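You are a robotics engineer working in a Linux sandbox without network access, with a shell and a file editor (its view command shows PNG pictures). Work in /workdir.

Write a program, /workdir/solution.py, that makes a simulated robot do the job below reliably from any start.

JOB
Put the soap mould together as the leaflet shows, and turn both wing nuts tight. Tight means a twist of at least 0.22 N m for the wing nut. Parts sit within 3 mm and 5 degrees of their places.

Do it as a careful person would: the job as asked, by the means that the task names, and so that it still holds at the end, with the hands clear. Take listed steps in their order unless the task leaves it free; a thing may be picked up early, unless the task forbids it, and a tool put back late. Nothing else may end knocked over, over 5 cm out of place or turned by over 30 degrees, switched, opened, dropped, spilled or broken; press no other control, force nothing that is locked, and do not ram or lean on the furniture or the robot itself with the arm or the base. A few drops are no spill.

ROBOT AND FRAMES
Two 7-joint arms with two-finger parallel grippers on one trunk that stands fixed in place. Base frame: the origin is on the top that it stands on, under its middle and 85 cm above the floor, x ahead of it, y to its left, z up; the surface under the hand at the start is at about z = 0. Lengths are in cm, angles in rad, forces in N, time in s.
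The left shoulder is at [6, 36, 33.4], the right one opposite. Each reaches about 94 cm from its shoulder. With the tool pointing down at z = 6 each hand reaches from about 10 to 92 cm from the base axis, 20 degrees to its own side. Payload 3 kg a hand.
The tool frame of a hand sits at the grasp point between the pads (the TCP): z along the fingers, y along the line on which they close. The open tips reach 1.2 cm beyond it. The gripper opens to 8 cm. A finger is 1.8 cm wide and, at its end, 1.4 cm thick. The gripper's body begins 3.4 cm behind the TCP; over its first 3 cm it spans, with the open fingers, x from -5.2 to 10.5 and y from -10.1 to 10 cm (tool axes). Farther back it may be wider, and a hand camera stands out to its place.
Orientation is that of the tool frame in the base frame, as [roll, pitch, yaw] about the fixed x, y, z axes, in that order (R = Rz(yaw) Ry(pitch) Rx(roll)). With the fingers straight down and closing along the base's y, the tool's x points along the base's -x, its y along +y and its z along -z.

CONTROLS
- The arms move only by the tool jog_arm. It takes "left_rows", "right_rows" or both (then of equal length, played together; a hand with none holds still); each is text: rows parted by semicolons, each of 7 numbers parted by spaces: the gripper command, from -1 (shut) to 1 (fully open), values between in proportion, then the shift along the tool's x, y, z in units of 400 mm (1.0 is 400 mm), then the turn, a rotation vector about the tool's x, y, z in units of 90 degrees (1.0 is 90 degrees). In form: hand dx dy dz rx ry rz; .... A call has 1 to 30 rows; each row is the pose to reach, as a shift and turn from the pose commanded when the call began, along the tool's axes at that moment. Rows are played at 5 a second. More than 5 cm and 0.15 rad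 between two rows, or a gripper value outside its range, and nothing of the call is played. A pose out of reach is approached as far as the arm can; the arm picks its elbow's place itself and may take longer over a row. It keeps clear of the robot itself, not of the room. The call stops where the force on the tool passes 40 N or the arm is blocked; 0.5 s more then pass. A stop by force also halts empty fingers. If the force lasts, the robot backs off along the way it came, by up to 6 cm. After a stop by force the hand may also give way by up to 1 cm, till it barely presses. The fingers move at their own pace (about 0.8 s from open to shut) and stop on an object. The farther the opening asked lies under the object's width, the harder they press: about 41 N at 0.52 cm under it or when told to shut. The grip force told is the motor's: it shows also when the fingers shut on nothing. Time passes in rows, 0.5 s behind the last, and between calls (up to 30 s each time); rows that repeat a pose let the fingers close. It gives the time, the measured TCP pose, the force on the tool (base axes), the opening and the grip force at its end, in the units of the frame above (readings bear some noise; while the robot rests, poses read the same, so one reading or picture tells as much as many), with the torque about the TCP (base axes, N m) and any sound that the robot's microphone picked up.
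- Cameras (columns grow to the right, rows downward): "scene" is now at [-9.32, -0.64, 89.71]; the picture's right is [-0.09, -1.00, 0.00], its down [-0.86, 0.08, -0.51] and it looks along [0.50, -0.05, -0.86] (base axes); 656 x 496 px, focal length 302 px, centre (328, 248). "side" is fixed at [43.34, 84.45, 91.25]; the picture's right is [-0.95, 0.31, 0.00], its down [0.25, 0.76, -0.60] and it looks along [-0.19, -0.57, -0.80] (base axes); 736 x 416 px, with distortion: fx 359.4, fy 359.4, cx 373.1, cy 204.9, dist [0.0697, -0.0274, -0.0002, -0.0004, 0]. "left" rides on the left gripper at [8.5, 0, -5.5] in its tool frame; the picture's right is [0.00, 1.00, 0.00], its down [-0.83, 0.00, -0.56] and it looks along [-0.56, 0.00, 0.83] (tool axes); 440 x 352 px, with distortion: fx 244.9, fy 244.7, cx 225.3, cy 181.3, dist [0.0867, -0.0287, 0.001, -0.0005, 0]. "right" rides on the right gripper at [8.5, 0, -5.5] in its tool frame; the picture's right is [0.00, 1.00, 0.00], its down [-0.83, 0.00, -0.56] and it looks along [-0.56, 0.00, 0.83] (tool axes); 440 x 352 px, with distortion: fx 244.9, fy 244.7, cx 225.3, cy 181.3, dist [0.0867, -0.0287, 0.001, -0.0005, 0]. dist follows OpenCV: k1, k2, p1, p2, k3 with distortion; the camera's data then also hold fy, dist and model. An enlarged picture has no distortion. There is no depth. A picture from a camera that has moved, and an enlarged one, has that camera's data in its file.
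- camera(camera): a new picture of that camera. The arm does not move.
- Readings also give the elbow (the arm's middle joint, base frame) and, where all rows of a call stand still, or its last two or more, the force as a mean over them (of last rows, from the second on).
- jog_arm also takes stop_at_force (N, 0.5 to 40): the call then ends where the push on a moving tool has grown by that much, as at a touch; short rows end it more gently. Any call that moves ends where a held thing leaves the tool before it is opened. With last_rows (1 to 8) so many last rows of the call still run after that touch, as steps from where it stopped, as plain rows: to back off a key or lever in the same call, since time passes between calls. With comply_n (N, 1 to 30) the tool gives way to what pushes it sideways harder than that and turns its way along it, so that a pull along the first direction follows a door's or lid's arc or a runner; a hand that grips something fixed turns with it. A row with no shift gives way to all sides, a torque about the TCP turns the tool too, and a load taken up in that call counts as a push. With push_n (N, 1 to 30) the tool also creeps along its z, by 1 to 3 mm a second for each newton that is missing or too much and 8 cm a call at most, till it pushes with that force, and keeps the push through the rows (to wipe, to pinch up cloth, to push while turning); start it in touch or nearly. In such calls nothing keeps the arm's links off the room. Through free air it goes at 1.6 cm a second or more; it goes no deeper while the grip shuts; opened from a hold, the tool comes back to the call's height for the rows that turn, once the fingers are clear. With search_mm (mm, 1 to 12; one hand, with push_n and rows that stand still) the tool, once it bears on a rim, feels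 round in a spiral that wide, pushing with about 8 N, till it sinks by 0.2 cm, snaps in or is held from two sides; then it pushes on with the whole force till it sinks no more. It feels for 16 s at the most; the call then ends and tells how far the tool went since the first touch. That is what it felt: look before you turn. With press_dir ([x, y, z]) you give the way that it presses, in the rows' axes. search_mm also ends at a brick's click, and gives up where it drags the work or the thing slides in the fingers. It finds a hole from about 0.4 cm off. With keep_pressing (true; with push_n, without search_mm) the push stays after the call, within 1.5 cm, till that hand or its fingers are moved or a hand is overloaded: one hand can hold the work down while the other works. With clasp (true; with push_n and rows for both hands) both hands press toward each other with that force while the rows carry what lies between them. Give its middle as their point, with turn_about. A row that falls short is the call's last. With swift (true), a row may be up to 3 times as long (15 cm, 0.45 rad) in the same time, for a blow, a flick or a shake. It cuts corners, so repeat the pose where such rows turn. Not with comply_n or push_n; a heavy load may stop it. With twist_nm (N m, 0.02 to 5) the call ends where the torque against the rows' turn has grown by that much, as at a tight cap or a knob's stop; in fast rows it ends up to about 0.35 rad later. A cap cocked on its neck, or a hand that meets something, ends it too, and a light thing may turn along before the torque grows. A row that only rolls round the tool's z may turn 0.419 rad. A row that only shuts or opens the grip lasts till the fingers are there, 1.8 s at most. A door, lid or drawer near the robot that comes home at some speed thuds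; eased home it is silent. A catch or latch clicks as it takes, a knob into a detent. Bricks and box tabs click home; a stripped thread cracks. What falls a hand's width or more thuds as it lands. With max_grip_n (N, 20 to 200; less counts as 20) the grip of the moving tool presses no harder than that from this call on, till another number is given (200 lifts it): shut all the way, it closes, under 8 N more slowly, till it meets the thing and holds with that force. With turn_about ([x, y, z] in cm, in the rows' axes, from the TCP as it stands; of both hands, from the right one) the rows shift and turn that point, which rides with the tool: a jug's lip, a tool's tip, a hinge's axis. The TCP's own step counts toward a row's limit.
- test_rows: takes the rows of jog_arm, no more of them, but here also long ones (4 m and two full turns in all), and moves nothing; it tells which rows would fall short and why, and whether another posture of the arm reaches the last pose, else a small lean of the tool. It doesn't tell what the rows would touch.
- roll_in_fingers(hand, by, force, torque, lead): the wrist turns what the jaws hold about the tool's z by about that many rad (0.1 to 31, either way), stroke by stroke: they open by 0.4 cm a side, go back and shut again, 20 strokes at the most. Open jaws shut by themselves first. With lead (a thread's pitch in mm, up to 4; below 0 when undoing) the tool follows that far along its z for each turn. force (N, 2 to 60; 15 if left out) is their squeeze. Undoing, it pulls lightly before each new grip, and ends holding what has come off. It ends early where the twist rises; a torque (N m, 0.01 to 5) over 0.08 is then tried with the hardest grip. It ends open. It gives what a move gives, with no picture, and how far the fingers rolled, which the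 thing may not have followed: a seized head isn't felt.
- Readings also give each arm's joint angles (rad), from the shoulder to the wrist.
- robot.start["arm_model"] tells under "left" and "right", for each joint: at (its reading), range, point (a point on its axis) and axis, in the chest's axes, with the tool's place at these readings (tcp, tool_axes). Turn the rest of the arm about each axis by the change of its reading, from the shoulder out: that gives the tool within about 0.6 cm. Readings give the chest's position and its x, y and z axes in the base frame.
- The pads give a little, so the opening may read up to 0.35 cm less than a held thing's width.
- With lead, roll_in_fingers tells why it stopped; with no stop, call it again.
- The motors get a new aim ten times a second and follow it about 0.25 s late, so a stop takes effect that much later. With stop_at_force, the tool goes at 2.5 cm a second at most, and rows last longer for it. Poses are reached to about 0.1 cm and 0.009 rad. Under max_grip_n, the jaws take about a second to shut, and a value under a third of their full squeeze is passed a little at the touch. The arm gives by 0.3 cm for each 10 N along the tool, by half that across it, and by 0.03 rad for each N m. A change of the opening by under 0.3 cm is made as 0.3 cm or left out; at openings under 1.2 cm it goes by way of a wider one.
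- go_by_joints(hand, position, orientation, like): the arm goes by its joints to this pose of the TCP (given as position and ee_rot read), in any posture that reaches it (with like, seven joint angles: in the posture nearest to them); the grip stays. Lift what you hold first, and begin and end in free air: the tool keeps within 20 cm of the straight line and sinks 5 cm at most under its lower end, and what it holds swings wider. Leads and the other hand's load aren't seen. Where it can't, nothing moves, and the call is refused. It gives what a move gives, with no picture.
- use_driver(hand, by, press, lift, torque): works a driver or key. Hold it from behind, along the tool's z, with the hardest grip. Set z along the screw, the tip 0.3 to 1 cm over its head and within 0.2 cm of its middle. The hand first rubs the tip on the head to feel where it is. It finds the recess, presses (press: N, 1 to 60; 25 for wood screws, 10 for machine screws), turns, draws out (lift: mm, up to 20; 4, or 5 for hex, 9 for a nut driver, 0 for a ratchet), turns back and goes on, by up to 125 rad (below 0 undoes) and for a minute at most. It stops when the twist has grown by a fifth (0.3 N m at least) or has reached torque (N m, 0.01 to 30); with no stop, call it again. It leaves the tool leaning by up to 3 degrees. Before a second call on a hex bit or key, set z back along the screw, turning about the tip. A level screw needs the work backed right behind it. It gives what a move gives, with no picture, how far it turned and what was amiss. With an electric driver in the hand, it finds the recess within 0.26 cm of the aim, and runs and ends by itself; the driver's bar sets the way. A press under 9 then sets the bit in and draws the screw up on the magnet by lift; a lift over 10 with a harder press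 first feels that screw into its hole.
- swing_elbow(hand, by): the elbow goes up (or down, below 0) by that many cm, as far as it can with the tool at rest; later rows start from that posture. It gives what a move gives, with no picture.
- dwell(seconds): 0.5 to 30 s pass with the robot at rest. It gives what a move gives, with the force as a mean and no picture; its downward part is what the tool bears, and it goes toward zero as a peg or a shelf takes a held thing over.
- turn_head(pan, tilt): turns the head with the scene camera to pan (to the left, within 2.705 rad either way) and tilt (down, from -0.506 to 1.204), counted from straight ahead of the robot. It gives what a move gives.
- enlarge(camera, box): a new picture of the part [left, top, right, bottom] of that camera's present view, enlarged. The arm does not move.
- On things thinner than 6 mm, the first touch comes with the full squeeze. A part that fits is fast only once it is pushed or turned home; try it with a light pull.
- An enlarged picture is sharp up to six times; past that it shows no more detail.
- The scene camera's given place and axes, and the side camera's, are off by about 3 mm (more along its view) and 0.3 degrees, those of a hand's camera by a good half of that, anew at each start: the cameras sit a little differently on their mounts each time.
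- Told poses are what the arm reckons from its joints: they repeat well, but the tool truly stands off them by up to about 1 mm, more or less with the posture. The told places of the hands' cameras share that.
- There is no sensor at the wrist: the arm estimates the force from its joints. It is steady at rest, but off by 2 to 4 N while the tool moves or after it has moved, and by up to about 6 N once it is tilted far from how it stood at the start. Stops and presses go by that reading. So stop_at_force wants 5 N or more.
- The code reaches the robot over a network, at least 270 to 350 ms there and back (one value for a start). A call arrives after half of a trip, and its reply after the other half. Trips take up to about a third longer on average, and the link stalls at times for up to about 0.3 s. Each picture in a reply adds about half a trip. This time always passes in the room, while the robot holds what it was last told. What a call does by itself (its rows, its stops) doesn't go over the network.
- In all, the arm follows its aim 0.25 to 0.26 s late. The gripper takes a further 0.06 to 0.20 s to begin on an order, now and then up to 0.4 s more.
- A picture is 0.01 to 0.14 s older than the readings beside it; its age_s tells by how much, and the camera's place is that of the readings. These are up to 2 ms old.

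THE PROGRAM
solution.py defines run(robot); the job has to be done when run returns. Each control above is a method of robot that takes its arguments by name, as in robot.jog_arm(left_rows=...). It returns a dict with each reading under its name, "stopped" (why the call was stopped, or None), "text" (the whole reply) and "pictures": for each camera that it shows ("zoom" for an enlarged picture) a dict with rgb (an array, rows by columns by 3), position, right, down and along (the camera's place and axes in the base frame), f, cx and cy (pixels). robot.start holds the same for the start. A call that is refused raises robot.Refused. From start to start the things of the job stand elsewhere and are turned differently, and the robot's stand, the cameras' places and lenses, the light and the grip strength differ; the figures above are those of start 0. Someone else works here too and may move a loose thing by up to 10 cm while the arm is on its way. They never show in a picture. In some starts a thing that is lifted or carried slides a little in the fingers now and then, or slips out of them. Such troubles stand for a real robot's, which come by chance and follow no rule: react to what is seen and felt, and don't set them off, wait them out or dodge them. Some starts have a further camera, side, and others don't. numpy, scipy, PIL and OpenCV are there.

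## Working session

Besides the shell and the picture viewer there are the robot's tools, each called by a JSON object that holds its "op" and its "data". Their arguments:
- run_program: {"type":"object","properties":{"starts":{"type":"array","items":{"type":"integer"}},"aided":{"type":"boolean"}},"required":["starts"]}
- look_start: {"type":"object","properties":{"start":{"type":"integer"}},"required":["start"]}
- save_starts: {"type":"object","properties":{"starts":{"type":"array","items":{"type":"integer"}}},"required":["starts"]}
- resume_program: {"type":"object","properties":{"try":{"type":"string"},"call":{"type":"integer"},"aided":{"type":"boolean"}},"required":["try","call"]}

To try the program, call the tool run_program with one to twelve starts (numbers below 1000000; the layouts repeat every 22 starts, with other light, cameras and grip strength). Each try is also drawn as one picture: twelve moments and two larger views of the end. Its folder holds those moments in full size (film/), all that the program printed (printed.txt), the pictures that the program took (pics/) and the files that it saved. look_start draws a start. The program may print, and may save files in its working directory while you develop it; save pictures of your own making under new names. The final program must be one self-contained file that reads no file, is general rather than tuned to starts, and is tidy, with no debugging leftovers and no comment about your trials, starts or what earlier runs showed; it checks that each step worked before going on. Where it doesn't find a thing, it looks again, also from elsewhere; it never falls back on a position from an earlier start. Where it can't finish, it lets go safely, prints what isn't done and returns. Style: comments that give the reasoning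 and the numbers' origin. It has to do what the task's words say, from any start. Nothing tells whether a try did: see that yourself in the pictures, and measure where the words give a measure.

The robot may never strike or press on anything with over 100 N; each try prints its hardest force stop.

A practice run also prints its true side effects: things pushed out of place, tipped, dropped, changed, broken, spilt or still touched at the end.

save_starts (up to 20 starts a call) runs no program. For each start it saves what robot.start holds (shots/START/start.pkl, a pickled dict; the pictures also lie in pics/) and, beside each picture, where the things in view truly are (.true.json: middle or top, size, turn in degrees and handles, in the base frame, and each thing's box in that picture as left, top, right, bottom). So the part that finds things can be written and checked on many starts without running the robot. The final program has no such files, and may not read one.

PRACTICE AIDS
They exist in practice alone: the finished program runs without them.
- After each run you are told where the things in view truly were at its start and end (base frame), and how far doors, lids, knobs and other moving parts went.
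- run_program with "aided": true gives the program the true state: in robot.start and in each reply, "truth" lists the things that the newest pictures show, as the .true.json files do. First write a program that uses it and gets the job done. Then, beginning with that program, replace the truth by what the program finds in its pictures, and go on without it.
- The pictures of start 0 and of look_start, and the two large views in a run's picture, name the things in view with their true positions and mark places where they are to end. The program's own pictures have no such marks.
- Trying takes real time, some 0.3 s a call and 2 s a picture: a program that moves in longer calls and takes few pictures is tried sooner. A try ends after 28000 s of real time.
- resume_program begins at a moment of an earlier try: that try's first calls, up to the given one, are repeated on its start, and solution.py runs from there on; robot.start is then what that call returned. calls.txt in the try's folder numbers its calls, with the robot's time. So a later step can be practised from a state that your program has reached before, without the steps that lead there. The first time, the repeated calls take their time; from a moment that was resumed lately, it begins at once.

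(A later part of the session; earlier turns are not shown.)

```bash
cd /workdir && sed -n 521,1050p solution.py
```

```text
        trust, tolerance = (np.concatenate([match[k] for match in matches]) for k in (3, 4))
        for loosen in (3, 1.5, 1):
            miss = misses(values)
            slopes = np.array([misses(values + 1e-4 * step) - miss for step in np.eye(len(values))]) / 1e-4
            weighted = slopes * trust / (1 + (miss / (loosen * tolerance)) ** 2)
            values = values - np.linalg.solve(weighted @ slopes.T + np.diag(slack ** -2),
                                              weighted @ miss + values / slack ** 2)
    return values


def fit_pose(shape, guess, pictures, slack, hiders=(), reach=0.3, axes=np.eye(3)):
    """The pose near `guess` that fits the pictures, and how well they support it (0 to 1).

    `slack` is how far the guess may be off, along and about `axes`.
    """
    pivot = pose(carry(guess, shape.middle), axes)

    def placed(values):
        return pivot @ from_step(values[:6]) @ inv(pivot) @ guess

    # The arm stands up to 1 mm off, differently from one place to the next. The newest picture
    # rules, as the hand acts from there; the older ones may shift a little.
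    def seen_from(values):
        shifts = np.r_[values[6:], 0, 0].reshape(-1, 2)
        return [shift(*moved) @ inv(picture.camera) @ placed(values) for picture, moved in zip(pictures, shifts)]

    values = fit_edges(shape, pictures, seen_from, [*slack] + [0.06] * (2 * len(pictures) - 2), hiders, reach)
    support = np.concatenate([edge_support(shape, picture.camera @ local, picture, hiders)
                              for picture, local in zip(pictures, seen_from(values))])
    return placed(values), support.sum() / max(len(support), 20)


def edge_support(shape, where, picture, hiders=()):
    """For each of a shape's edge points in view, how well an edge of the picture lies on it (0 to 1)."""
    points, across = picture.edges_of(shape, where, hiders)
    near = 1 + 0.04 * picture.scale(carry(where, shape.middle))
    offset, clear = picture.find_edges(picture.project(carry(where, points)), across, near)
    return clear * np.clip(2 - 2 * np.abs(offset) / near, 0, 1)


# ----------------------------------------------------------------------------
# Searching a picture for a shape
# ----------------------------------------------------------------------------

def directions(count):
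    """Unit vectors spread evenly over the sphere (a golden spiral)."""
    z, angle = 1 - (2 * np.arange(count) + 1) / count, np.arange(count) * np.pi * (3 - np.sqrt(5))
    return np.c_[np.sqrt(1 - z * z) * np.cos(angle), np.sqrt(1 - z * z) * np.sin(angle), z]


VIEWS = directions(300)


@functools.cache
def templates(shape):
    """For each of VIEWS, points that show from there: 24 on edges that run lengthwise,
    24 on the other edges and 16 on faces."""
    def some(which, count):
        return np.flatnonzero(which)[np.linspace(0, which.sum() - 1, count).astype(int)]

    edges, spots = [], []
    for eye in shape.middle + 40 * VIEWS:
        facing = (shape.faces * (eye - shape.points)[:, None]).sum(2) > 0
        shown = (~shape.smooth | (facing[:, 0] != facing[:, 1])) & ~shape.hides(shape.points, eye)
        lengthwise = np.abs(shape.ways[:, 0]) > 0.8
        edges.append(np.r_[some(shown & lengthwise, 24), some(shown & ~lengthwise, 24)])
        spots.append(some(~shape.hides(shape.spots, eye), 16))
    return np.array(edges), np.array(spots)


class Sweep:
    """A picture made ready for sliding one shape over it."""

    def __init__(self, picture, kind, point, reach, bench):
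        self.picture, self.shape = picture, SHAPES.get(kind, BASE)
        likeness = picture.likeness(kind, picture.rgb) if kind in HUES else np.ones(picture.rgb.shape[:2])
        # Parts that are known already account for the edges and colours where they show.
        unknown = np.ones(picture.rgb.shape[:2], np.float32)
        for each in itertools.chain(*(part.boxes for part in bench.parts)):
            corners = picture.project(carry(each, CUBE.corners))
            cv2.fillConvexPoly(unknown, cv2.convexHull(np.int32(corners.round())), 0.2)
        # Coarse enough to forgive the steps between turns: 50 px for a nut, 115 for a side.
        self.shrink = min(1, (30 / self.shape.size + 4) / picture.scale(point))
        rgb, likeness, unknown = (cv2.resize(each, None, fx=self.shrink, fy=self.shrink, interpolation=cv2.INTER_AREA)
                                  for each in (picture.rgb, likeness, unknown))
        # For 8 directions, how clear an edge lies across each within a pixel of every place.
        dx, dy = (cv2.Sobel(rgb, cv2.CV_32F, *order) / 4 for order in ((1, 0), (0, 1)))
        slopes = np.array([np.linalg.norm(np.cos(angle) * dx + np.sin(angle) * dy, axis=2)
                           for angle in np.arange(8) * np.pi / 8]) / (cv2.blur(rgb.mean(2), (5, 5)) + 25)
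        slopes = np.maximum(0, slopes - 1.5 * np.roll(slopes, 4, 0) - 0.03)
        layers = [cv2.GaussianBlur(cv2.dilate(slope / (slope + 0.08), np.ones((3, 3))), (0, 0), 0.8)
                  for slope in slopes]
        self.half = int(reach * self.shrink * picture.scale(point)) + 1
        self.width = 2 * self.half + 1
        layers = np.uint8(255 * np.array(layers + [likeness]) * cv2.erode(unknown, np.ones((3, 3))))
        layers = np.pad(layers, [(0, 0)] + [(self.width,) * 2] * 2)
        self.windows = np.lib.stride_tricks.sliding_window_view(layers, (self.width,) * 2, (1, 2))

    def slide(self, turns, point):
        """For each turn, the best score within reach of a point, and the ray to the shape's middle there."""
        picture, shape = self.picture, self.shape
        if len(turns) > 500:  # in lots, to spare memory
            return tuple(map(np.concatenate, zip(self.slide(turns[:500], point), self.slide(turns[500:], point))))

        def pixels(points):
            turned = point + (points - shape.middle) @ turns.transpose(0, 2, 1)
            return (picture.project(turned) + 0.5) * self.shrink - 0.5

        def means(layers, places):
            corners = places.round().astype(int) + self.width - self.half
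            columns, rows = np.clip(corners, 0, np.array(self.windows.shape[2:0:-1]) - 1).T
            total = sum(self.windows[index].astype(np.uint16) for index in zip(layers.T, rows, columns))
            return total / (255 * len(rows))

        edges, spots = (each[((picture.eye - point) @ turns @ VIEWS.T).argmax(1)] for each in templates(shape))
        places = pixels(shape.points[edges])
        along = pixels(shape.points[edges] + 0.01 * shape.ways[edges]) - places
        layers = (np.arctan2(along[..., 1], along[..., 0]) * 8 / np.pi + 4).round().astype(int) % 8
        # Long straight lines are everywhere: the ends and notches have to show as well.
        outline = np.sqrt(means(layers[:, :24], places[:, :24]) * means(layers[:, 24:], places[:, 24:]))
        colour = means(np.full(spots.shape, 8), pixels(shape.spots[spots]))
        scores = (outline * (0.3 + 0.7 * np.sqrt(colour))).reshape(len(turns), -1)
        moves = np.c_[np.divmod(scores.argmax(1), self.width)][:, ::-1] - self.half
        return scores.max(1), picture.rays(picture.project(point) + moves / self.shrink)


def turns_of(kind, ups):
    """The ways for a part to lie with one of `ups`, in its own frame, upward.

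    The yaws lie so close that none of its points is over 0.4 cm off the nearest.
    """
    if kind != "clamp block":
        ups = ups[ups[:, 1] >= 0]  # the others look the same after half a turn
    count = 72 if SHAPES[kind].size > 10 else 24
    level = Rotation.from_euler("zy", np.c_[-np.arctan2(ups[:, 1], ups[:, 0]), -np.arccos(ups[:, 2])]).as_matrix()
    yaws = Rotation.from_euler("z", np.arange(count)[:, None] * 2 * np.pi / count).as_matrix()
    return (yaws[:, None] @ level).reshape(-1, 3, 3)


def likely_turns(kind, resting):
    """The turns in which a part rests on a level top, or else those in which it may lean as well."""
    ups = np.r_[np.eye(3), -np.eye(3)] if resting else np.r_[np.eye(3), -np.eye(3), directions(200)]
    return turns_of(kind, ups[np.abs(ups[:, 0]) < 0.4] if SHAPES[kind].size > 10 else ups)


def sightings(kind, picture, bench):
    """Poses in which a wide picture may show a part that is not yet known, and their scores, the best first."""
    shape, turns = SHAPES[kind], likely_turns(kind, resting=True)
    rises = -((shape.corners - shape.middle) @ turns[:, 2].T).min(0)
    sweep = Sweep(picture, kind, np.array([30, 0, 2]), 3.5, bench)
    tops = np.concatenate([bench.frame @ [BOARD, BASE.boxes[0]]]
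                          + [part.boxes for part in bench.parts if part.seat is not None])
    solids = np.concatenate([bench.stand, bench.frame @ SURROUNDINGS, tops] + [part.boxes for part in bench.parts])
    found = []
    for x, y in itertools.product(np.arange(6, 60, 6), np.arange(-54, 55, 6)):
        # It may lie on the table, on the board or on what stands of the mould.
        below = tops[clearance(tops[:, None], box((x - 3, x + 3), (y - 3, y + 3), (0, 9))[None]) < 0]
        for floor in {0, *np.round(below[:, 2, 3] + np.abs(below[:, 2, :3]).sum(1), 1)}:
            point = np.array([x, y, floor + 1.2])
            if picture.shows(picture.project(point)):
                scores, rays = sweep.slide(turns, point)
                best = scores.argmax()
                middle = picture.eye + rays[best] * (floor + rises[best] - picture.eye[2]) / rays[best, 2]
                where = pose(middle, turns[best]) @ pose(-shape.middle)
                if clearance(where @ shape.boxes, solids) > -1:
                    found.append((scores[best], where, middle))
    found.sort(key=lambda each: -each[0])
    found = [(score, where) for k, (score, where, middle) in enumerate(found)
             if all(np.linalg.norm((middle - better)[:2]) > 2 for _, _, better in found[:k])]
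    fits = [(score, *verify(kind, where, [picture], bench.hiders())) for score, where in found[:10]]
    return sorted(((where, np.sqrt(score * support)) for score, where, support in fits), key=lambda fit: -fit[1])


def colour_support(kind, where, pictures, hiders):
    """How much the faces of a part that would show there have its colour (0 to 1)."""
    spots = carry(where, SHAPES[kind].spots)
    likeness = np.concatenate([picture.likeness(kind, picture.colours(picture.project(
        spots[picture.sees(spots, [(SHAPES[kind], where), *hiders])]))) for picture in pictures])
    return likeness.sum() / max(len(likeness), 5)


def verify(kind, guess, pictures, hiders, slack=(0.4, 0.4, 0.4, 0.1, 0.1, 0.1), reach=0.5, axes=np.eye(3)):
    """Fits a part to the pictures from a guess; tells how well its edges and colour agree, if it has room there."""
    where, support = fit_pose(SHAPES[kind], guess, pictures, slack, hiders, reach, axes)
    spots = carry(where, SHAPES[kind].spots)
    buried = sum(shape.holds(carry(inv(place), spots)).mean() for shape, place in hiders)  # in other things
    return where, support * min(1, 0.4 + 2 * colour_support(kind, where, pictures, hiders)) * (buried < 0.25)


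def recognise(kind, pictures, point, bench):
    """The pose near a point that best fits close pictures from different sides, and how well."""
    shape, turns, hiders = SHAPES[kind], likely_turns(kind, resting=False), bench.hiders()
    scores, rays = map(np.array, zip(*[Sweep(picture, kind, point, 2.5, bench).slide(turns, point)
                                       for picture in pictures]))
    # The middle lies where the rays of the pictures come nearest to each other.
    square = np.eye(3) - rays[..., :, None] * rays[..., None, :]
    eyes = np.array([picture.eye for picture in pictures])[:, None, :, None]
    middles = np.linalg.solve(square.sum(0) + 0.01 * np.eye(3), (square @ eyes).sum(0) + 0.01 * point[:, None])
    sunk = -((shape.corners - shape.middle) @ turns[:, 2].T).min(0) - middles[:, 2, 0]
    score = scores.mean(0) - 0.1 * (np.linalg.norm(square @ (middles - eyes), axis=(2, 3)).max(0) + np.maximum(0, sunk))
    fits = []
    for _ in range(8):
        best = score.argmax()
        guess = pose(middles[best, :, 0], turns[best]) @ pose(-shape.middle)
        fits.append(verify(kind, guess, pictures, hiders))
        score[(turns * turns[best]).sum((1, 2)) > 1 + 2 * np.cos(12 * DEG)] = -1

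    def evidence(fit):
        """Counts the edges that show: seen from above, a board's plain edge would pass for its notched one."""
        return (fit[1] - 0.35) * sum(len(picture.edges_of(shape, fit[0], hiders)[0]) for picture in pictures) ** 0.7

    best = max(fits, key=evidence)[0] @ pose(shape.middle)
    fits += [verify(kind, best @ turn(axis, np.pi) @ pose(-shape.middle), pictures, hiders) for axis in (X, Y)]
    return max(fits, key=evidence)


def find_base(picture):
    """The mould's frame as one picture from high above tells it, and how well that fits."""
    turns = Rotation.from_euler("z", np.arange(-45, 46, 3)[:, None] * DEG).as_matrix()
    point = picture.eye * (1, 1, 0) + BASE.middle
    scores, rays = Sweep(picture, "base", point, 22, Bench()).slide(turns, point)
    ray = rays[scores.argmax()]
    guess = pose(picture.eye + ray * (point - picture.eye)[2] / ray[2], turns[scores.argmax()]) @ pose(-BASE.middle)
    return fit_pose(BASE, guess, [picture], (1, 1, 0.05, 0.001, 0.001, 0.05), reach=1)


def wood_hue(picture, frame):
    """The hue of the base's top, between its grooves."""
    spots = list(itertools.product((-7.2, -3, 3, 7.2), range(-10, 11, 2), [BASE_TOP]))
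    return np.median(hue(picture.colours(picture.project(carry(frame, spots)))), 0)


def fit_base(guess, pictures, hiders):
    """The mould's frame, and the camera's mount, from pictures taken with the hand turned differently."""
    def frame(values):
        return guess @ shift(*values[:3]) @ turn(Z, values[3])

    def seen_from(values):
        shifts = values[10:].reshape(-1, 3)
        return [shift(*moved) @ inv(picture.told @ from_step(values[4:10])) @ frame(values)
                for picture, moved in zip(pictures, shifts)]

    # The board lies flat on the table. The mount may be 2 mm and 0.2 degrees off, the arm 0.5 mm.
    slack = [1, 1, 0.05, 0.02] + [0.25] * 3 + [0.004] * 3 + [0.04] * (3 * len(pictures))
    values = fit_edges(BASE, pictures, seen_from, slack, hiders, reach=0.7)
    return frame(values), from_step(values[4:10])


# ----------------------------------------------------------------------------
# The arm's joints
# ----------------------------------------------------------------------------

class Chain:
    """Kinematics of one arm, from the model that the robot gives."""

    def __init__(self, start, side):
        model = start["arm_model"][side]
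        chest = pose(start["chest position"], np.array(start["chest axes"]).T)
        self.at = np.array(model["at"])
        self.low, self.high = np.array(model["range"]).T
        self.points = carry(chest, model["point"])
        self.axes = unit(np.array(model["axis"]) @ chest[:3, :3].T)
        self.tool = chest @ pose(model["tcp"], np.array(model["tool_axes"]).T)
        self.shoulder = self.points[0]
        # The turn about each joint's axis, as the matrix for Rodrigues' formula.
        self.twists = np.array([pose(point) @ np.pad(np.cross(np.eye(3), axis), (0, 1)) @ pose(-point)
                                for point, axis in zip(self.points, self.axes)])
        # The joints that roll (1, 3, 5, 7) count the other way round on one arm.
        self.sense = np.sign(self.axes[0, 2])

    def forward(self, joints):
        """Tool poses, joint points and joint axes for rows of joint angles."""
        angles = (np.atleast_2d(joints) - self.at)[..., None, None]
        turns = np.eye(4) + np.sin(angles) * self.twists + (1 - np.cos(angles)) * (self.twists @ self.twists)
        links = np.stack(list(itertools.accumulate(turns.transpose(1, 0, 2, 3), np.matmul)), 1)
        points, lines = ((links[..., :3, :3] @ each[..., None])[..., 0] for each in (self.points, self.axes))
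        return links[:, 6] @ self.tool, points + links[..., :3, 3], lines

    def solve(self, target, joints, rounds=25, hold_third=False):
        """Damped least squares from each row of `joints`; tells which arrived."""
        joints = np.array(np.atleast_2d(joints), float)
        arm = 30.0  # cm that weigh as much as one rad
        for _ in range(rounds):
            tools, points, lines = self.forward(joints)
            twist = Rotation.from_matrix(target[:3, :3] @ tools[:, :3, :3].transpose(0, 2, 1))
            miss = np.c_[(target[:3, 3] - tools[:, :3, 3]) / arm, twist.as_rotvec()]
            arrived = np.abs(miss).max(1) < 2e-3
            if arrived.all():
                break
            slopes = np.concatenate([cross(lines, tools[:, None, :3, 3] - points) / arm, lines], 2)
            if hold_third:
                slopes[:, 2] = 0
            normal = slopes.transpose(0, 2, 1) @ slopes + 1e-3 * np.eye(6)
            change = (slopes @ np.linalg.solve(normal, miss[..., None]))[..., 0]
            change /= np.maximum(1, np.abs(change).max(1, keepdims=True) / 0.5)
            joints = joints + change
            joints[:, :6] = np.clip(joints[:, :6], self.low[:6], self.high[:6])
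        joints[:, 6] = (joints[:, 6] - self.mid[6] + np.pi) % (2 * np.pi) + self.mid[6] - np.pi
        return joints, arrived

    def limbs(self, joints, spare=0.0):
        """Boxes round the shoulder (two), the upper arm, the elbow, the forearm and the bow that holds the wrist."""
        _, points, lines = self.forward(joints)
        shoulder, elbow, wrist = points[:, 1], points[:, 3], points[:, 5]
        bend = shoulder + 19 * self.sense * lines[:, 2]
        along, inward = unit(wrist - elbow), self.sense * lines[:, 5]
        boxes = np.tile(np.eye(4), (len(points), 6, 1, 1))
        # Each runs between two points and has half a width along a joint's axis, and half a thickness.
        for limb, (first, last, hinge, width, thickness) in enumerate([
                (shoulder - 7.5 * Z, shoulder + 7.5 * Z, lines[:, 1], 10, 5.5),
                (shoulder - 6 * Z, shoulder + 6 * Z, lines[:, 1], 13, 3.5),
                (shoulder, bend, lines[:, 1], 6.5, 6),
                (bend, elbow + 7 * unit(elbow - bend), lines[:, 3], 12, 7),
                (elbow - 7 * along, wrist + 5.5 * along, inward, 6, 6),
                (wrist - 22 * along + 8 * inward, wrist + 4.5 * along + 8 * inward, inward, 4.5, 4.5)]):
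            third = unit(cross(last - first, hinge))
            boxes[:, limb, :3] = np.stack([(last - first) / 2, (width + spare) * unit(cross(third, last - first)),
                                           (thickness + spare) * third, (first + last) / 2], 2)
        return boxes

    @property
    def mid(self):
        return (self.low + self.high) / 2

    def room(self, joints):
        """How far the tightest joint is from its stop."""
        return np.minimum(joints - self.low, self.high - joints).min(-1)

    def strain(self, joints):
        """Low for a plain posture: elbow up, no joint near its stop, and neither
        shoulder nor wrist so straight that two of their axes line up."""
        joints = np.atleast_2d(joints)
        near = np.maximum(0, 0.5 - np.minimum(joints - self.low, self.high - joints))
        return (8 * (near ** 2).sum(1) + 0.5 * joints[:, 2] ** 2 + 0.05 * joints[:, 4] ** 2
                + 2 * np.maximum(0, 0.25 - np.abs(joints[:, 1]))
                + 2 * np.maximum(0, 0.35 - np.abs(joints[:, 5])))

    def postures(self, target):
        """Joint angles that reach a tool pose, the plainest first."""
        wrist = carry(target, (0, 0, -20)) - self.shoulder
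        bearing = np.arctan2(wrist[1], wrist[0]) * self.sense
        seeds = [(bearing - 0.7 * third, 0.4, third, 2.1, fifth, 0.9, self.mid[6])
                 for third in (0, -0.4, 0.4, -0.9, 0.9) for fifth in (0, -1.5, 1.5)]
        seeds = np.array(seeds)
        # Spin the last joint first so that the search begins near the right roll.
        tools = self.forward(seeds)[0]
        spin = np.arctan2(tools[:, :3, 1] @ target[:3, 0] - tools[:, :3, 0] @ target[:3, 1],
                          tools[:, :3, 0] @ target[:3, 0] + tools[:, :3, 1] @ target[:3, 1])
        seeds[:, 6] += spin * np.sign(self.axes[6] @ self.tool[:3, 2])
        joints, arrived = self.solve(target, seeds, hold_third=True)
        joints = joints[arrived & (self.room(joints) > 0.12)]
        joints = joints[np.sort(np.unique(joints.round(1), axis=0, return_index=True)[1])]
        return joints[np.argsort(self.strain(joints))]


# ----------------------------------------------------------------------------
# Moving an arm
# ----------------------------------------------------------------------------

# The first joint stays turned a little inward, so that the shoulder's bulges point away from the bench.
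PARKED = np.array([0.3, -0.65, -1.0, 2.1, -0.55, 1.4, -0.8])
# Moves by the joints are fast, and a touch on the way could pass 100 N. The arm's model is good
# to 0.6 cm and the joints lag unevenly by about as much, so such a move keeps this far off all things.
MARGIN = 1.5


class Setback(Exception):
    """A step did not work out; the job goes on from a fresh look."""


class Stuck(Setback):
    """No way on is known, and only a better look could bring one up."""


class Arm:
    """One arm, its gripper and its camera."""

    def __init__(self, robot, side, readings, bench):
        self.robot, self.side, self.readings, self.bench = robot, side, readings, bench
        self.chain = Chain(robot.start, side)
        self.other = None
        # The pose it is making for, and those at which something went wrong, with how much that tells against them.
        self.errand, self.mishaps = None, []
        # Rows count from the commanded pose, which no reading gives.
        self.aim = self.pose
        self.opening = float(np.clip(self.width, 0, 8))
        # The part in the fingers, how it was taken, and its pose in the tool's frame.
        self.held, self.grasp, self.hold = None, None, None
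        # How the camera truly sits against where it is said to be, and how it sees the base's wood.
        self.mount, self.wood = np.eye(4), None
        x, y, _ = self.chain.shoulder
        # Its foot and column, with the 1.5 cm that the robot keeps clear of itself.
        self.column = np.array([box((x - 17, x), (y - 10, y + 10), (0, 10)),
                                *post(x, y, 9.3, 10), *post(x, y, 8.3, 42)])
        bench.stand = np.concatenate([bench.stand, self.column])
        self.parked = np.concatenate([self.chain.limbs(PARKED, 1.5)[0], self.chain.forward(PARKED)[0] @ hand_boxes(8)])

    def read(self, name):
        return np.array(self.readings[f"{self.side}_{name}"], float)

    @property
    def pose(self):
        return pose(self.read("position"), Rotation.from_euler("xyz", self.read("ee_rot")).as_matrix())

    @property
    def joints(self):
        return self.read("joint angles")

    @property
    def roll(self):
        """How far the last joint has turned the hand about its fingers, from the middle of its range."""
        return (self.joints[6] - self.chain.mid[6]) * np.sign(self.chain.axes[6] @ self.chain.tool[:3, 2])

    @property
    def width(self):
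        return float(self.read("gripper_width"))

    # Room

    def boxes(self):
        """The hand and what it holds, in the tool's frame."""
        hand = hand_boxes(self.width)
        return np.concatenate([hand, self.hold @ self.held.shape.boxes]) if self.held else hand

    def obstacles(self):
        """What the hand has to keep off. The other arm counts as it stands now."""
        other = self.other
        return np.concatenate([self.bench.boxes((self.held, other.held)),
                               other.chain.limbs(other.joints, 1.5)[0], other.pose @ other.boxes()])

    def forearm_gaps(self, joints):
        """The gaps between the forearm and each of the bench's things and of the other arm's column."""
        fixed = self.bench.boxes((self.held, self.other.held))
        not_own = ~(fixed[:, None] == self.column).all((2, 3)).any(1)
        return clearance(self.chain.limbs(joints)[:, 4:], fixed[not_own], MARGIN + 1, singly=True)

    def above(self, tool, least):
        """A pose at least so far above this one, and little more, at which the hand is in free air."""
        poses = np.array([lifted(tool, height) for height in least + np.arange(12)])
        gaps = clearance(poses[:, None] @ self.boxes(), self.obstacles(), MARGIN, singly=True)
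        # A tall thing stays as near at every height; that is no reason to stay near the low ones, too.
        return poses[((gaps - gaps.max(0)).min(1) - 0.08 * np.arange(12)).argmax()]

    def posture(self, target, near=None, below=None):
        """The best joint angles for a pose and what they cost, or (None, inf).

        With `below`, the arm has to get from there to that second pose as well.
        """
        joints = self.chain.postures(target)
        if not len(joints):
            return None, np.inf

        def strain(joints):
            room = self.forearm_gaps(joints).min(1)
            return np.where(room > 0.2, self.chain.strain(joints) + 0.5 * np.maximum(0, 2 - room), np.inf)

        cost = strain(joints)
        if below is not None:
            lower, arrived = self.chain.solve(below, joints, hold_third=True)
            arrived &= (self.chain.room(lower) > 0.12) & (np.abs(lower - joints).max(1) < 1)
            cost = np.where(arrived, np.maximum(cost, strain(lower)), np.inf)
        if near is not None:
            cost += 0.1 * np.abs(joints - near).sum(1)
        return (joints[cost.argmin()], cost.min()) if cost.min() < np.inf else (None, np.inf)

    def approach(self, goal, near=None):
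        """The same for coming down to a pose past the other arm. Where that went wrong before, it costs more."""
        room = clearance(np.array([lifted(goal, height) @ HAND for height in (0, 4, 8)]), self.other.parked).min()
        joints, cost = self.posture(lifted(goal, 7), near, goal) if room > 0.5 else (None, np.inf)
        return joints, cost + max(0, 2 - room) + sum(
            weight for failed, weight in self.mishaps if np.less(gap(failed, goal), (4, 0.4)).all())

    # Straight moves

    def play(self, poses, **options):
        """One call of jog_arm through these tool poses; returns why it stopped, if it did."""
        steps = [step_of(inv(self.aim) @ row) / np.repeat([40, np.pi / 2], 3) for row in poses]
        rows = "; ".join(" ".join(f"{n:.5f}" for n in (self.opening / 4 - 1, *step)) for step in steps)
        reply = self.robot.jog_arm(**{f"{self.side}_rows": rows}, **options)
        self.readings.update(reply)
        distance, angle = gap(poses[-1], self.pose)
        if reply["stopped"] or "push_n" in options or distance > 0.6 or angle > 0.1:
            way = poses[-1][:3, 3] - self.aim[:3, 3]
            if "row's line" in str(reply["stopped"]) and np.linalg.norm(way) > 0.05:
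                share = (self.pose[:3, 3] - self.aim[:3, 3]) @ way / (way @ way)
                self.aim = between(self.aim, poses[-1], share)
            else:
                self.aim = self.pose
            if not reply["stopped"] and "push_n" not in options:
                return "the arm fell short"
        else:
            self.aim = poses[-1]
        return reply["stopped"]

    def line(self, target, stride=3.0, **options):
        """Straight to a pose. A row may be 5 cm and 0.15 rad long."""
        start = self.aim
        distance, angle = gap(start, target)
        count = int(max(1, np.ceil(distance / stride), np.ceil(angle / 0.12)))
        poses = [between(start, target, (k + 1) / count) for k in range(count)] + [target]
        for first in range(0, len(poses), 30):
            stopped = self.play(poses[first:first + 30], **options)
            if stopped:
                return stopped
        return None

    def grip(self, opening):
        self.opening = float(np.clip(opening, 0, 8))
        self.play([self.aim] * 2)

    # Moves by the joints

    def route(self, target, joints, refused=()):
        """Stops on a clear way to a posture, or None. Between stops the joints turn evenly.

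        `refused` lists the legs, as pairs of postures, that the robot would not go.
        """
        boxes, obstacles = self.boxes(), self.obstacles()
        Stop = collections.namedtuple("Stop", "tool joints")

        def gaps(path):
            hands = self.chain.forward(path)[0][:, None] @ boxes
            return np.c_[clearance(hands, obstacles, MARGIN + 1, singly=True), self.forearm_gaps(path)]

        def sweep(tools, others):
            """About how far the hand's rim, 10 cm out, goes from each of some poses to the others."""
            return np.linalg.norm((tools - others) * (7, 7, 7, 1), axis=(-2, -1))

        ends = np.array([self.joints, joints])
        end_tools, end_gaps, verdicts = self.chain.forward(ends)[0], gaps(ends), {}
```

```bash
cd /workdir && sed -n 1051,1550p solution.py
```

```text
        def keeps_off(path):
            """Only a thing that is within the margin at an end may be so on the way, and only near that end."""
            away = sweep(self.chain.forward(path)[0][:, None], end_tools)
            return (gaps(path) > np.minimum(MARGIN, (end_gaps - 0.3 + 0.1 * away[..., None]).min(1))).all()

        def clear(a, b):
            key = np.r_[a.joints, b.joints].tobytes()
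            if key not in verdicts:
                path = np.linspace(a.joints, b.joints, 13)
                tools = self.chain.forward(path)[0]
                places, steps = tools[:, :3, 3], 12 * sweep(tools[1:], tools[:-1]).max() / MARGIN
                # The robot itself refuses a way that sinks by 5 cm or strays by 20.
                verdicts[key] = (
                    min(places[0, 2], places[-1, 2]) - places[:, 2].min() < 4
                    and np.linalg.norm(places - np.linspace(places[0], places[-1], 13), axis=1).max() < 18
                    and all(np.abs(np.subtract(leg, (a.joints, b.joints))).max() > 0.15 for leg in refused)
                    and keeps_off(path) and (steps < 12 or keeps_off(np.linspace(a.joints, b.joints, int(steps) + 2))))
            return verdicts[key]

        def stop_at(position, like):
            """The tool turned as it is in a posture, but at another place."""
            moved = pose(position, self.chain.forward(like)[0][0, :3, :3])
            (found,), (arrived,) = self.chain.solve(moved, like)
            good = arrived and np.abs(found - like).max() < 1.2 and self.chain.room(found) > 0.1
            return [Stop(moved, found)] if good else []

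        def way_on(way, move, like):
            return [way + [stop] for stop in stop_at(way[-1].tool[:3, 3] + move, like) if clear(way[-1], stop)]

        def plain_ways(end):
            """Ways out of an end that don't turn the hand: upward, or toward the open middle."""
            inward = OPEN_AIR - end.tool[:3, 3]
            moves = [4 * Z, 10 * Z, 22 * Z, 0.4 * inward, inward] + [10 * unit(inward * mask) for mask in (X, Y, X + Y)]
            return [way for move in moves if np.linalg.norm(move) > 3 for way in way_on([end], move, end.joints)]

        def random_ways(ways, far_end):
            """Out of a tight corner: a step any way from any stop, turning a little toward the far end."""
            return [new for way in chance.choices(ways, k=16) for new in way_on(
                way, 0.2 * (OPEN_AIR - way[-1].tool[:3, 3]) + [chance.gauss(0, 5) for _ in range(3)],
                way[-1].joints + chance.random() ** 2 * (far_end.joints - way[-1].joints) / 2)]

        def length(way):
            return sum(6 + gap(a.tool, b.tool)[0] for a, b in zip(way, way[1:]))

        start, goal, chance = Stop(self.pose, self.joints), Stop(target, joints), random.Random(len(refused))
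        exits, entries, tried = [[start]], [[goal]], set()
        for attempt in range(12):
            # Joints swing the hand in an arc; more legs hold it nearer to the straight line.
            links = sorted((a + b + 8 * legs, k, m, legs) for (k, a), (m, b), legs in itertools.product(
                enumerate(map(length, exits)), enumerate(map(length, entries)), (1, 2, 3) if attempt else (1,))
                if (k, m, legs) not in tried)
            for _, k, m, legs in links[:250] if attempt < 2 else chance.sample(links, min(len(links), 60)):
                tried.add((k, m, legs))
                first, last = exits[k][-1], entries[m][-1]
                middle = [stop for share in np.arange(1, legs) / legs for stop in stop_at(
                    (first.tool + share * (last.tool - first.tool))[:3, 3],
                    first.joints + share * (last.joints - first.joints))]
                if all(clear(a, b) for a, b in zip([first] + middle, middle + [last])):
                    return exits[k][1:] + middle + entries[m][::-1]
            exits += random_ways(exits, goal) if attempt else plain_ways(start)
            entries += random_ways(entries, start) if attempt else plain_ways(goal)
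        return None

    def travel(self, target, joints=None):
        """Through free air to a pose."""
        if joints is None:
            joints = self.posture(target, self.joints)[0]
        refused = []
        while joints is not None and len(refused) < 6 and (stops := self.route(target, joints, refused)):
            for stop, like in stops:
                try:
                    reply = self.robot.go_by_joints(
                        hand=self.side, position=stop[:3, 3].tolist(), like=like.tolist(),
                        orientation=Rotation.from_matrix(stop[:3, :3]).as_euler("xyz").tolist())
                except self.robot.Refused:
                    refused.append((self.joints, like))
                    break
                self.readings.update(reply)
                self.aim = stop
                if reply["stopped"] or gap(stop, self.pose)[0] > 1:
                    self.aim = self.pose
                    raise Setback(f"the {self.side} arm was stopped on its way: {reply['stopped']}")
            else:
                return
        raise Setback(f"the {self.side} arm has no clear way")

    def hover(self, goal, height):
        """Through free air to some height over a pose, in a posture that can go down to it."""
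        target, self.errand = self.above(goal, height), goal
        joints, _ = self.posture(target, self.joints, goal)
        if joints is None:
            raise Setback(f"the {self.side} arm does not reach there")
        self.travel(target, joints)

    def park(self):
        """Out to its own side, high over the table and out of the other arm's way."""
        if np.abs(self.joints - PARKED).max() > 0.1:
            self.travel(self.chain.forward(PARKED)[0][0], PARKED)


# ----------------------------------------------------------------------------
# Looking
# ----------------------------------------------------------------------------

def zoom(arm, cut):
    return arm.robot.enlarge(camera=arm.side, box=np.round(cut).astype(int).tolist())["pictures"]["zoom"]


def as_picture(arm, shot):
    return Picture(shot, arm.mount, arm.pose @ hand_boxes(arm.width)[:6], arm.wood)


def snap(arm, points=None):
    """A picture of the arm's camera, enlarged so that it just takes in the points."""
    lens = arm.robot.start["pictures"][arm.side]
    size = np.array(lens["rgb"].shape[1::-1], float)
    middle, half = size / 2, size / 2
    if points is not None:
        local = carry(inv(arm.pose @ CAMERA), points)
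        pixels = np.clip(lens["f"] * local[:, :2] / np.maximum(local[:, 2:], 1) + (lens["cx"], lens["cy"]), 0, size)
        half = size / 2 * max((np.ptp(pixels, axis=0) / size).max(), 1 / 6)  # sharp up to six times
        middle = np.clip((pixels.min(0) + pixels.max(0)) / 2, half, size - half)
    return as_picture(arm, zoom(arm, np.r_[middle - half, middle + half]))


def mosaic(arm):
    """The camera's whole view at twice its detail, put together from four enlarged pictures."""
    lens = arm.robot.start["pictures"][arm.side]
    size = np.array(lens["rgb"].shape[1::-1])
    whole = {"rgb": np.zeros((*2 * size[::-1], 3), np.uint8), **{name: 2 * lens[name] for name in ("f", "cx", "cy")}}
    for corner in itertools.product((0, 0.48), repeat=2):
        tile = zoom(arm, np.r_[size * corner, size * np.add(corner, 0.52)])
        ratio = whole["f"] / tile["f"]
        origin = [whole[name] - 0.5 - ratio * (tile[name] - 0.5) for name in ("cx", "cy")]
        cv2.warpAffine(np.ascontiguousarray(tile["rgb"]), np.c_[ratio * np.eye(2), origin], (2 * size).tolist(),
                       whole["rgb"], cv2.INTER_LINEAR, cv2.BORDER_TRANSPARENT)
    return as_picture(arm, {**tile, **whole})


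def around(point, radius):
    return point + radius * np.r_[np.eye(3), -np.eye(3)]


def go_look(arm, point, radius, unlike=(), yaw=None):
    """Brings the camera to a thing of that radius, to see it from another side than the eyes `unlike`."""
    arm.other.park()
    distance = 16 + radius  # the fingers, 10 cm ahead of the camera, stay well clear of it
    leeway = min(0.4, 0.7 - radius / distance)
    options = []
    for heading, tilt, aside in itertools.product(
            np.arange(12) * 30 * DEG if yaw is None else [yaw], (0, 17 * DEG, 34 * DEG), (0, -leeway, leeway)):
        tool = from_above((0, 0, 0), heading, tilt)
        # The point lies a little above the picture's middle, clear of the fingers.
        tool[:3, 3] = point - carry(tool @ CAMERA, distance * unit(np.array([aside, -0.1, 1])))
        eye = carry(tool, CAMERA[:3, 3])
        parted = min([np.arccos(np.clip(unit(eye - point) @ unit(seen - point), -1, 1)) for seen in unlike] + [9])
        cost = 3 * max(0, 40 * DEG - parted) + 0.2 * abs(aside) + tilt ** 2 + 0.1 * gap(tool, arm.aim)[1]
        options.append((cost, tool, eye))
    tools = np.array([tool for _, tool, _ in options])
    room = clearance(tools[:, None] @ arm.boxes(), arm.obstacles())
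    ranked = []
    for (cost, tool, eye), free in zip(options, room):
        if free > 2:
            hidden = sum(shape.hides(carry(inv(where), around(point, 0.8)), carry(inv(where), eye)).mean()
                         for shape, where in arm.bench.hiders()[1:]
                         if np.linalg.norm(carry(where, shape.middle) - point) > 1.5)
            ranked.append((cost + 2 * hidden + 0.3 * (4 - free), tool))
    ranked.sort(key=lambda option: option[0])
    best = (np.inf, None, None)
    for cost, tool in ranked:
        if cost + 0.3 > best[0]:
            break
        joints, strain = arm.posture(tool, arm.joints)
        if cost + strain < best[0] and arm.route(tool, joints):
            best = (cost + strain, tool, joints)
    if best[1] is None:
        raise Setback(f"the {arm.side} camera cannot get there")
    arm.travel(*best[1:])


def close_ups(arms, point, radius, unlike=()):
    """Two pictures of a place from different sides, by the first arm that gets there; or None."""
    for arm in arms:
        pictures = []
        try:
            for _ in range(2):
                go_look(arm, point, radius, [*unlike, *(picture.eye for picture in pictures)])
                pictures.append(snap(arm, around(point, radius + 1.5)))
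            return pictures
        except Setback:
            continue
    return None


def overlook(arm, eye, yaw=0.0):
    """Brings the camera to a place, looking straight down."""
    arm.other.park()
    tool = from_above((0, 0, 0), yaw, np.arcsin(-CAMERA[0, 2]))
    tool[:3, 3] = eye - carry(tool, CAMERA[:3, 3])
    arm.travel(tool)


def calibrate(arm, earlier=()):
    """Measures the base, and how the camera sits on the hand, by looking from three sides."""
    bench, pictures = arm.bench, list(earlier)
    for yaw in (0, -90 * DEG, 90 * DEG, 45 * DEG, -45 * DEG):
        if len(pictures) < 3 + len(earlier):
            try:
                go_look(arm, carry(bench.frame, BASE_TOP * Z), 14, yaw=yaw)
            except Setback:
                continue
            pictures.append(snap(arm, carry(bench.frame, BASE.corners * (1.15, 1.1, 0.3))))
    if len(pictures) < 2:
        raise Setback(f"the {arm.side} camera does not get a view of the base")
    bench.frame, arm.mount = fit_base(bench.frame, pictures, bench.hiders()[1:])
    for picture in pictures:
        picture.camera = picture.told @ arm.mount
    arm.wood = np.median([wood_hue(picture, bench.frame) for picture in pictures], 0)


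# ----------------------------------------------------------------------------
# Choosing how to take a part
# ----------------------------------------------------------------------------

# tool: the tool's pose in the part's frame. firm: whether the hold stands the push into a seat.
# under: the side of the part that has to be on the floor as the fingers close, if that matters.
Grasp = collections.namedtuple("Grasp", "tool width cost firm under", defaults=(0, 0, True, 0 * Z))
Plan = collections.namedtuple("Plan", "arm part grasp target cost")
# Costs are in no unit: about 1 for each thing that is a little tight or awkward.
STOPOVER = 2  # the cost of setting a part down and taking it up again
AWKWARD = 9  # a way into the seat that costs more is weighed against a stopover
STEEPEST = 1.8  # a hand leans by 60 degrees at the most


def opening_for(width):
    """4 mm to spare on each side. Under 1.2 cm the jaws would go by way of a wider opening."""
    return max(width + 0.8, 1.25)


@functools.cache
def grasps(kind):
    """The ways to hold a kind of part."""
    shape, found = SHAPES[kind], []
    (length, thickness, height), all_round = shape.high - shape.low, range(-180, 180, 10)

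    def add(point, closing, straight, width, tilts, cost=0.0, pads=((0, 0),), firm=True, under=0 * Z):
        """Fingers along `straight`, or tilted about the line of closing. `point` lies at one of
        `pads`, which are places on the pad: along the tool's x and z."""
        for tilt, side, (aside, ahead) in itertools.product(tilts, (1, -1), pads):
            tool = tool_pose(point, side * closing, carry(turn(closing, tilt * DEG), straight))
            found.append(Grasp(tool @ shift(-aside, 0, -ahead), width, cost + abs(aside) + ahead ** 2, firm, under))

    if kind == "wing nut":
        # The wings' tips give a hold that leaves the hole free, however the nut lies.
        add((0, 0, 1.8), X, -Z, 4.1, all_round,
            pads=list(itertools.product((0, -0.35, 0.35, -0.7, 0.7), (0.15, 0.45, 0.7))))
        # Once it has rolled, the lower tip is 4 mm over the floor. Only level fingers get down to
        # that, and they catch it with the lowest corner of a pad.
        for roll, way in itertools.product((NUT_ROLL, -NUT_ROLL), (1, -1)):
            level, down = carry(turn(Z, roll), [X, way * Y])
            add(1.87 * Z + 0.4 * down, level, down, 4.05, range(-50, 51, 10), 1,
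                [(0, 0.9), (0.45, 0.95), (-0.45, 0.95), (0.66, 0.96), (-0.66, 0.96)], firm=False, under=down)
        # Upside down it stands on its wings' tips, which only the very ends of the pads get down to.
        add((0, 0, 1.8), X, Z, 4.1, range(-50, 51, 10), 1,
            [(0, 1.1), (0.45, 1.1), (-0.45, 1.1), (0.75, 1.1), (-0.75, 1.1)], firm=False)
        # To move it only: across the hub, or with one finger under the hub and one between the wings.
        add((0, 0, 0.6), Y, -Z, 1.6, all_round, 1, [(0, 0.7), (0, 0.95)], firm=False)
        add((0, 0, 0.73), Z, Y, 1.46, all_round, 1, [(0, ahead) for ahead in (0.5, 0.8, 1.05, 1.25, 1.45)], firm=False)
    elif kind == "clamp block":
        for level, (closing, width) in itertools.product((1.1, 2.7, 4.5), ((Y, 2.6), (X, 3.6))):
            add((0, 0, level), closing, -Z, width, all_round, pads=((0, 0), (0, 0.6), (0, 1.1)))
        add((0.65, 0, 4.9), X, -Z, 4.9, all_round, 0.3, pads=((0, 0), (0, 0.4)))
    else:
        # The pads lie between the notches: on a whole tooth, and in the mould within a cell
        # or, half off the board's end, outside the sides.
        places = (2.1, 6.4) if kind in ("side", "long divider") else (2.7, 3.3, 7.55)
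        for place, way in itertools.product(places, (1, -1)):
            cost = 0.15 * place + (place > 7)
            for depth in (0.35, 0.05):
                add((way * place, 0, height - depth), Y, -Z, thickness, range(-45, 46, 15), cost + 0.35 - depth)
            add((way * place, 0, 0.35), Y, Z, thickness, range(-45, 46, 15), cost)
            for face in (1, -1):
                # A flat board is taken by its edges, with the tips short of what it lies on.
                add((way * place, face * (thickness / 2 - 1.3), height / 2), Z, face * Y, height, [0], cost,
                    [(0, ahead) for ahead in (0, 0.3, 0.85) if ahead < thickness - 0.3])
        if kind in ("end", "cross divider"):
            # Their tops are plain: only an end in the camera's view tells if they slide in the fingers.
            ends = [(length / 2, 0, height), (-length / 2, 0, height)]
            for k, grasp in enumerate(found):
                local = carry(inv(grasp.tool @ CAMERA), ends)
                found[k] = grasp._replace(cost=grasp.cost + 3 * (np.abs(local[:, 1] / local[:, 2]).min() > 0.6))
    hands = np.array([grasp.tool @ hand_boxes(opening_for(grasp.width)) for grasp in found])
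    return [grasp for grasp, room in zip(found, clearance(hands, shape.boxes)) if room > 0.1]


def crowding(obstacles, tools, widths):
    """What it costs to come down to these tool poses with open fingers; inf where the hand would touch."""
    opened = {width: hand_boxes(opening_for(width)) for width in set(widths)}
    hands = np.array(tools)[:, None] @ np.array([opened[width] for width in widths])
    fingers, body = np.full((2, len(hands)), 2.0)
    for height in (0, 1.5, 3, 5):
        free = (fingers > 0.04) & (body > 0.3)
        for room, boxes in ((fingers, hands[free, :6]), (body, hands[free, 6:])):
            room[free] = np.minimum(room[free], clearance(lifted(boxes, height), obstacles, 2))
    cost = 3 * np.maximum(0, 0.5 - fingers) + np.maximum(0, 1.5 - body)
    return np.where((fingers > 0.04) & (body > 0.3), cost, np.inf)


def slant(tool, where):
    """How far a tool in a part's frame is from pointing down, in units of 35 degrees: the tilt of its camera."""
    return np.arccos(np.clip(-(where[..., 2, :3] * tool[..., :3, 2]).sum(-1), -1, 1)) / (35 * DEG)


def suits(grasp, where):
    """Whether a part at some pose lies as a grasp needs it to, within 14 degrees."""
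    return -where[2, :3] @ grasp.under >= 0.97 * grasp.under @ grasp.under


def ways_to_hold(bench, part, where):
    """The grasps for which there is room with a part at some pose, the cheapest first, with their costs."""
    choice = [grasp for grasp in grasps(part.kind) if suits(grasp, where) and slant(grasp.tool, where) < 2]
    if not choice:
        return []
    costs = crowding(bench.boxes((part,)), [where @ grasp.tool for grasp in choice], [grasp.width for grasp in choice])
    costs += [grasp.cost + 0.5 * slant(grasp.tool, where) for grasp in choice]
    return [(costs[k], choice[k]) for k in costs.argsort() if costs[k] < np.inf]


def cheapest(plans):
    return min(filter(None, plans), key=lambda plan: plan.cost, default=None)


def plan_move(arms, part, targets, steepest):
    """The easiest way for one arm to take a part to one of `targets`, pairs of cost and pose; or None."""
    bench, ways = arms[0].bench, ways_to_hold(arms[0].bench, part, part.pose)
    if not ways or not targets:
        return None
    obstacles, reaches = bench.boxes((part,)), {}
    tools, poses = np.array([grasp.tool for _, grasp in ways]), np.array([where for _, where in targets])
    slants = slant(tools[:, None], poses)
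    # The loose holds on a nut will do to set it on the floor, but not on its stud.
    allowed = (slants < steepest) & np.logical_or.outer([grasp.firm for _, grasp in ways], poses[:, 2, 3] < BASE_TOP)
    costs = np.where(allowed, slants, np.inf) + np.add.outer([way[0] for way in ways], [each[0] for each in targets])
    pairs = np.transpose(np.unravel_index(costs.argsort(axis=None)[:np.isfinite(costs).sum()], costs.shape))
    best, tried = Plan(None, part, None, None, np.inf), 0
    for first in range(0, len(pairs), 300):
        way, target = pairs[first:first + 300].T
        if costs[way[0], target[0]] > best.cost or tried > 500:
            break
        batch = costs[way, target] + crowding(obstacles, poses[target] @ tools[way], [ways[k][1].width for k in way])
        for k, arm in itertools.product(batch.argsort()[:40], arms):
            grasp, where = ways[way[k]][1], poses[target[k]]
            cost = batch[k] + 0.5 * (arm is not arms[0])  # changing arms takes two long moves
            if cost + 0.3 < best.cost:
                if (arm, way[k]) not in reaches:
                    reaches[arm, way[k]] = arm.approach(part.pose @ grasp.tool)
                joints, strain = reaches[arm, way[k]]
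                if cost + strain < best.cost:
                    tried += 1
                    cost += strain + arm.approach(where @ grasp.tool, joints)[1]
                    best = cheapest([best, Plan(arm, part, grasp, where, cost)])
    return best if best.arm else None


def seat_poses(bench, kind, seat):
    """The poses of a part that count as being in its seat."""
    count = {"clamp block": 1, "wing nut": 12}.get(kind, 2)
    return [(0, bench.frame @ seat @ turn(Z, 2 * np.pi * k / count)) for k in range(count)]


def free_spots(bench, part):
    """Places where a block or a nut has a level floor to itself: between the robot and the base, and in the racks."""
    spots = carry(bench.frame, list(itertools.product((-23, -20, -13, -10, -3.5), range(-27, 25, 6), [0])))
    spots[:, 2] = bench.floor(spots)
    pad = box(*[(-0.45 * part.shape.size, 0.45 * part.shape.size)] * 2, (0.3, 5))
    return [spot for spot in spots if clearance(pose(spot) @ pad[None], bench.boxes((part,))) > 0.1
            and (bench.floor(carry(pose(spot) @ pad, CUBE.corners)) == spot[2]).all()]


@functools.cache
def ways_to_lie(kind):
    """Poses in which to let go of a block or a nut on the floor, what they cost, and which of them each settles in."""
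    if kind == "clamp block":
        ways = [(turn(axis, 90 * DEG), 0, 0) for axis in (0 * X, X, -X, -Y)]
    else:
        # Let go up to 30 degrees off upright, a nut rocks onto its foot: it topples only from 43 on.
        ways = [(turn(X, lean * 10 * DEG) @ turn(Z, roll), (lean / 1.8) ** 2, -lean)
                for roll in (0, NUT_ROLL, -NUT_ROLL) for lean in range(-3, 4)]
        # From up to 116 degrees it falls back onto its side. At 123 it rests on its hub's rim and its wings' tips.
        ways += [(turn(axis, lean * DEG) @ turn(Z, roll), cost, step) for axis in (X, -X) for lean, roll, cost, step in
                 ((90, NUT_ROLL, 0, 0), (90, -NUT_ROLL, 0, 0), (90, 0, 1, -1), (105, 0, 2, -2),
                  (123, 0, 1, 0), (140, 0, 3, -1))]
    poses, costs, steps = map(np.array, zip(*ways))
    poses = poses @ pose(-SHAPES[kind].middle)
    poses[:, 2, 3] -= [carry(where, SHAPES[kind].corners)[:, 2].min() for where in poses]
    return poses, costs, np.arange(len(ways)) + steps


def bearings(tools):
    """The heading, in twelfths of a turn, and the tilt, in tens of degrees, of tools that close level."""
    return (np.round(np.arctan2(-tools[:, 0, 1], tools[:, 1, 1]) / (30 * DEG)).astype(int) % 12,
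            np.round(np.arctan2(tools[:, 2, 0], -tools[:, 2, 2]) / (10 * DEG)).astype(int))


@functools.cache
def rough_reach(arm, point, heading, tilt):
    return arm.approach(from_above(point, heading * 30 * DEG, tilt * 10 * DEG))[1]


def stopovers(arms, part, seat):
    """Poses in which to set a block or a nut down, each with the cost of the best way on into the seat.

    The costs are worked out backward from the seat, for hand poses rounded to a lattice.
    """
    bench, held = arms[0].bench, grasps(part.kind)
    obstacles, spots = bench.boxes((part,)), free_spots(bench, part)
    tools, widths, efforts, firm, _ = map(np.array, zip(*held))
    lies, lie_costs, settles = ways_to_lie(part.kind)

    def holds(poses, obstacles):
        """Which grasps have room at which of these poses, the tools there, and the costs."""
        placed, slants = poses[:, None] @ tools, slant(tools, poses[:, None])
        which, grasp = np.nonzero((np.abs(placed[..., 2, 1]) < 0.1) & (slants < STEEPEST))
        free = crowding(obstacles, placed[which, grasp], widths[grasp]) < np.inf
        which, grasp = which[free], grasp[free]
        return which, grasp, placed[which, grasp], slants[which, grasp] + efforts[grasp] / 2

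    # For each arm and grasp: the cost of finishing with the part in that hand.
    finish = np.full((len(arms), len(held)), np.inf)
    _, grasp, placed, costs = holds(np.array([where for _, where in seat_poses(bench, part.kind, seat)]), obstacles)
    for row, arm in zip(finish, arms):
        point = tuple(placed[:, :3, 3].mean(0).round())
        np.minimum.at(row, grasp, costs + [rough_reach(arm, point, *bearing) for bearing in zip(*bearings(placed))])
    finish[:, ~firm] = np.inf

    # For each arm, spot, yaw of the part and hold on the floor: the cost of having the hand there.
    lie, grasp, placed, costs = holds(lies, box((-40, 40), (-40, 40), (-9, 0))[None])
    headings, tilts = bearings(placed)
    stances, stance = np.unique(np.c_[tilts, np.ceil(4 * placed[:, 2, 3]) / 4], axis=0, return_inverse=True)
    lattice = list(itertools.product(spots, range(12), stances))
    crowded = crowding(obstacles, [from_above(spot + height * Z, heading * 30 * DEG, tilt * 10 * DEG)
                                   for spot, heading, (tilt, height) in lattice], [2] * len(lattice))
    table = np.array([[cost + rough_reach(arm, tuple(spot + 2 * Z), heading, tilt) if cost < np.inf else cost
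                       for cost, (spot, heading, (tilt, _)) in zip(crowded, lattice)] for arm in arms])
    hand = table.reshape(len(arms), len(spots), 12, -1)[:, :, (np.arange(12)[:, None] + headings) % 12, stance] + costs
    unsuited = np.where([suits(held[k], lies[m]) for k, m in zip(grasp, lie)], 0, np.inf)

    for _ in range(3):  # to stand it up, to lay it where that can be done, and to tip it if it is upside down
        onward = np.full((len(lies), 12, len(spots)), np.inf)
        np.minimum.at(onward, lie, (hand + unsuited + finish[:, None, None, grasp]).min(0).T)
        onward = onward[settles].T + lie_costs + STOPOVER
        np.minimum.at(finish.T, grasp, (hand + onward[:, :, lie]).min((1, 2)).T)
    return [(onward[k, yaw, m], pose(spots[k]) @ turn(Z, yaw * 30 * DEG) @ lies[m])
            for k, yaw, m in np.argwhere(onward < np.inf)]


def plan_fit(arms, part, seat):
    """Straight into the seat. With a board the hand leans by under 35 degrees, so its camera sees the way in."""
    return plan_move(arms, part, seat_poses(arms[0].bench, part.kind, seat), 1 if part.is_board else STEEPEST)


def settled(part, where):
    """The pose in which a block or a nut comes to rest when it is let go on the floor."""
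    lies, _, settles = ways_to_lie(part.kind)
    lie = (lies[:, 2, :3] @ where[2, :3]).argmax()
    ground = where @ inv(lies[lie])
    return pose(ground[:3, 3]) @ turn(Z, yaw_of(ground)) @ lies[settles[lie]]


def at_rest(bench, part, where):
    """A measured pose, set right if the part lies on the floor: the pictures are up to 3 mm and 5 degrees off."""
    for ideal in [where] if part.is_board else [settled(part, where), where]:
        laid = bench.laid(part.shape, ideal)
        if np.less(gap(laid, where), (0.35, 6 * DEG)).all():
            return laid
    return where


def plan_detour(arms, part, seat):
    """To a place from which a block or a nut goes on better, and not to one where it has been. Or None."""
    targets, unwanted = stopovers(arms, part, seat), part.visited + [part.pose]
    for _ in range(8):
        targets = [(cost, where) for cost, where in targets
                   if all(np.greater(gap(where, each), (3, 0.4)).any() for each in unwanted)]
        plan = plan_move(arms, part, targets, STEEPEST)
        if plan is None:
            return None
        # The lattice is rough: make sure of the move after this one.
        promised = next(cost for cost, where in targets if np.array_equal(where, plan.target))
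        now, part.pose = part.pose, settled(part, plan.target)
        onward = plan_move(arms, part, seat_poses(arms[0].bench, part.kind, seat)
                           + [target for target in targets if target[0] < promised - STOPOVER], STEEPEST)
        part.pose = now
        if onward and onward.cost < promised + 3:
            return plan
        unwanted = [plan.target]
    return None
```

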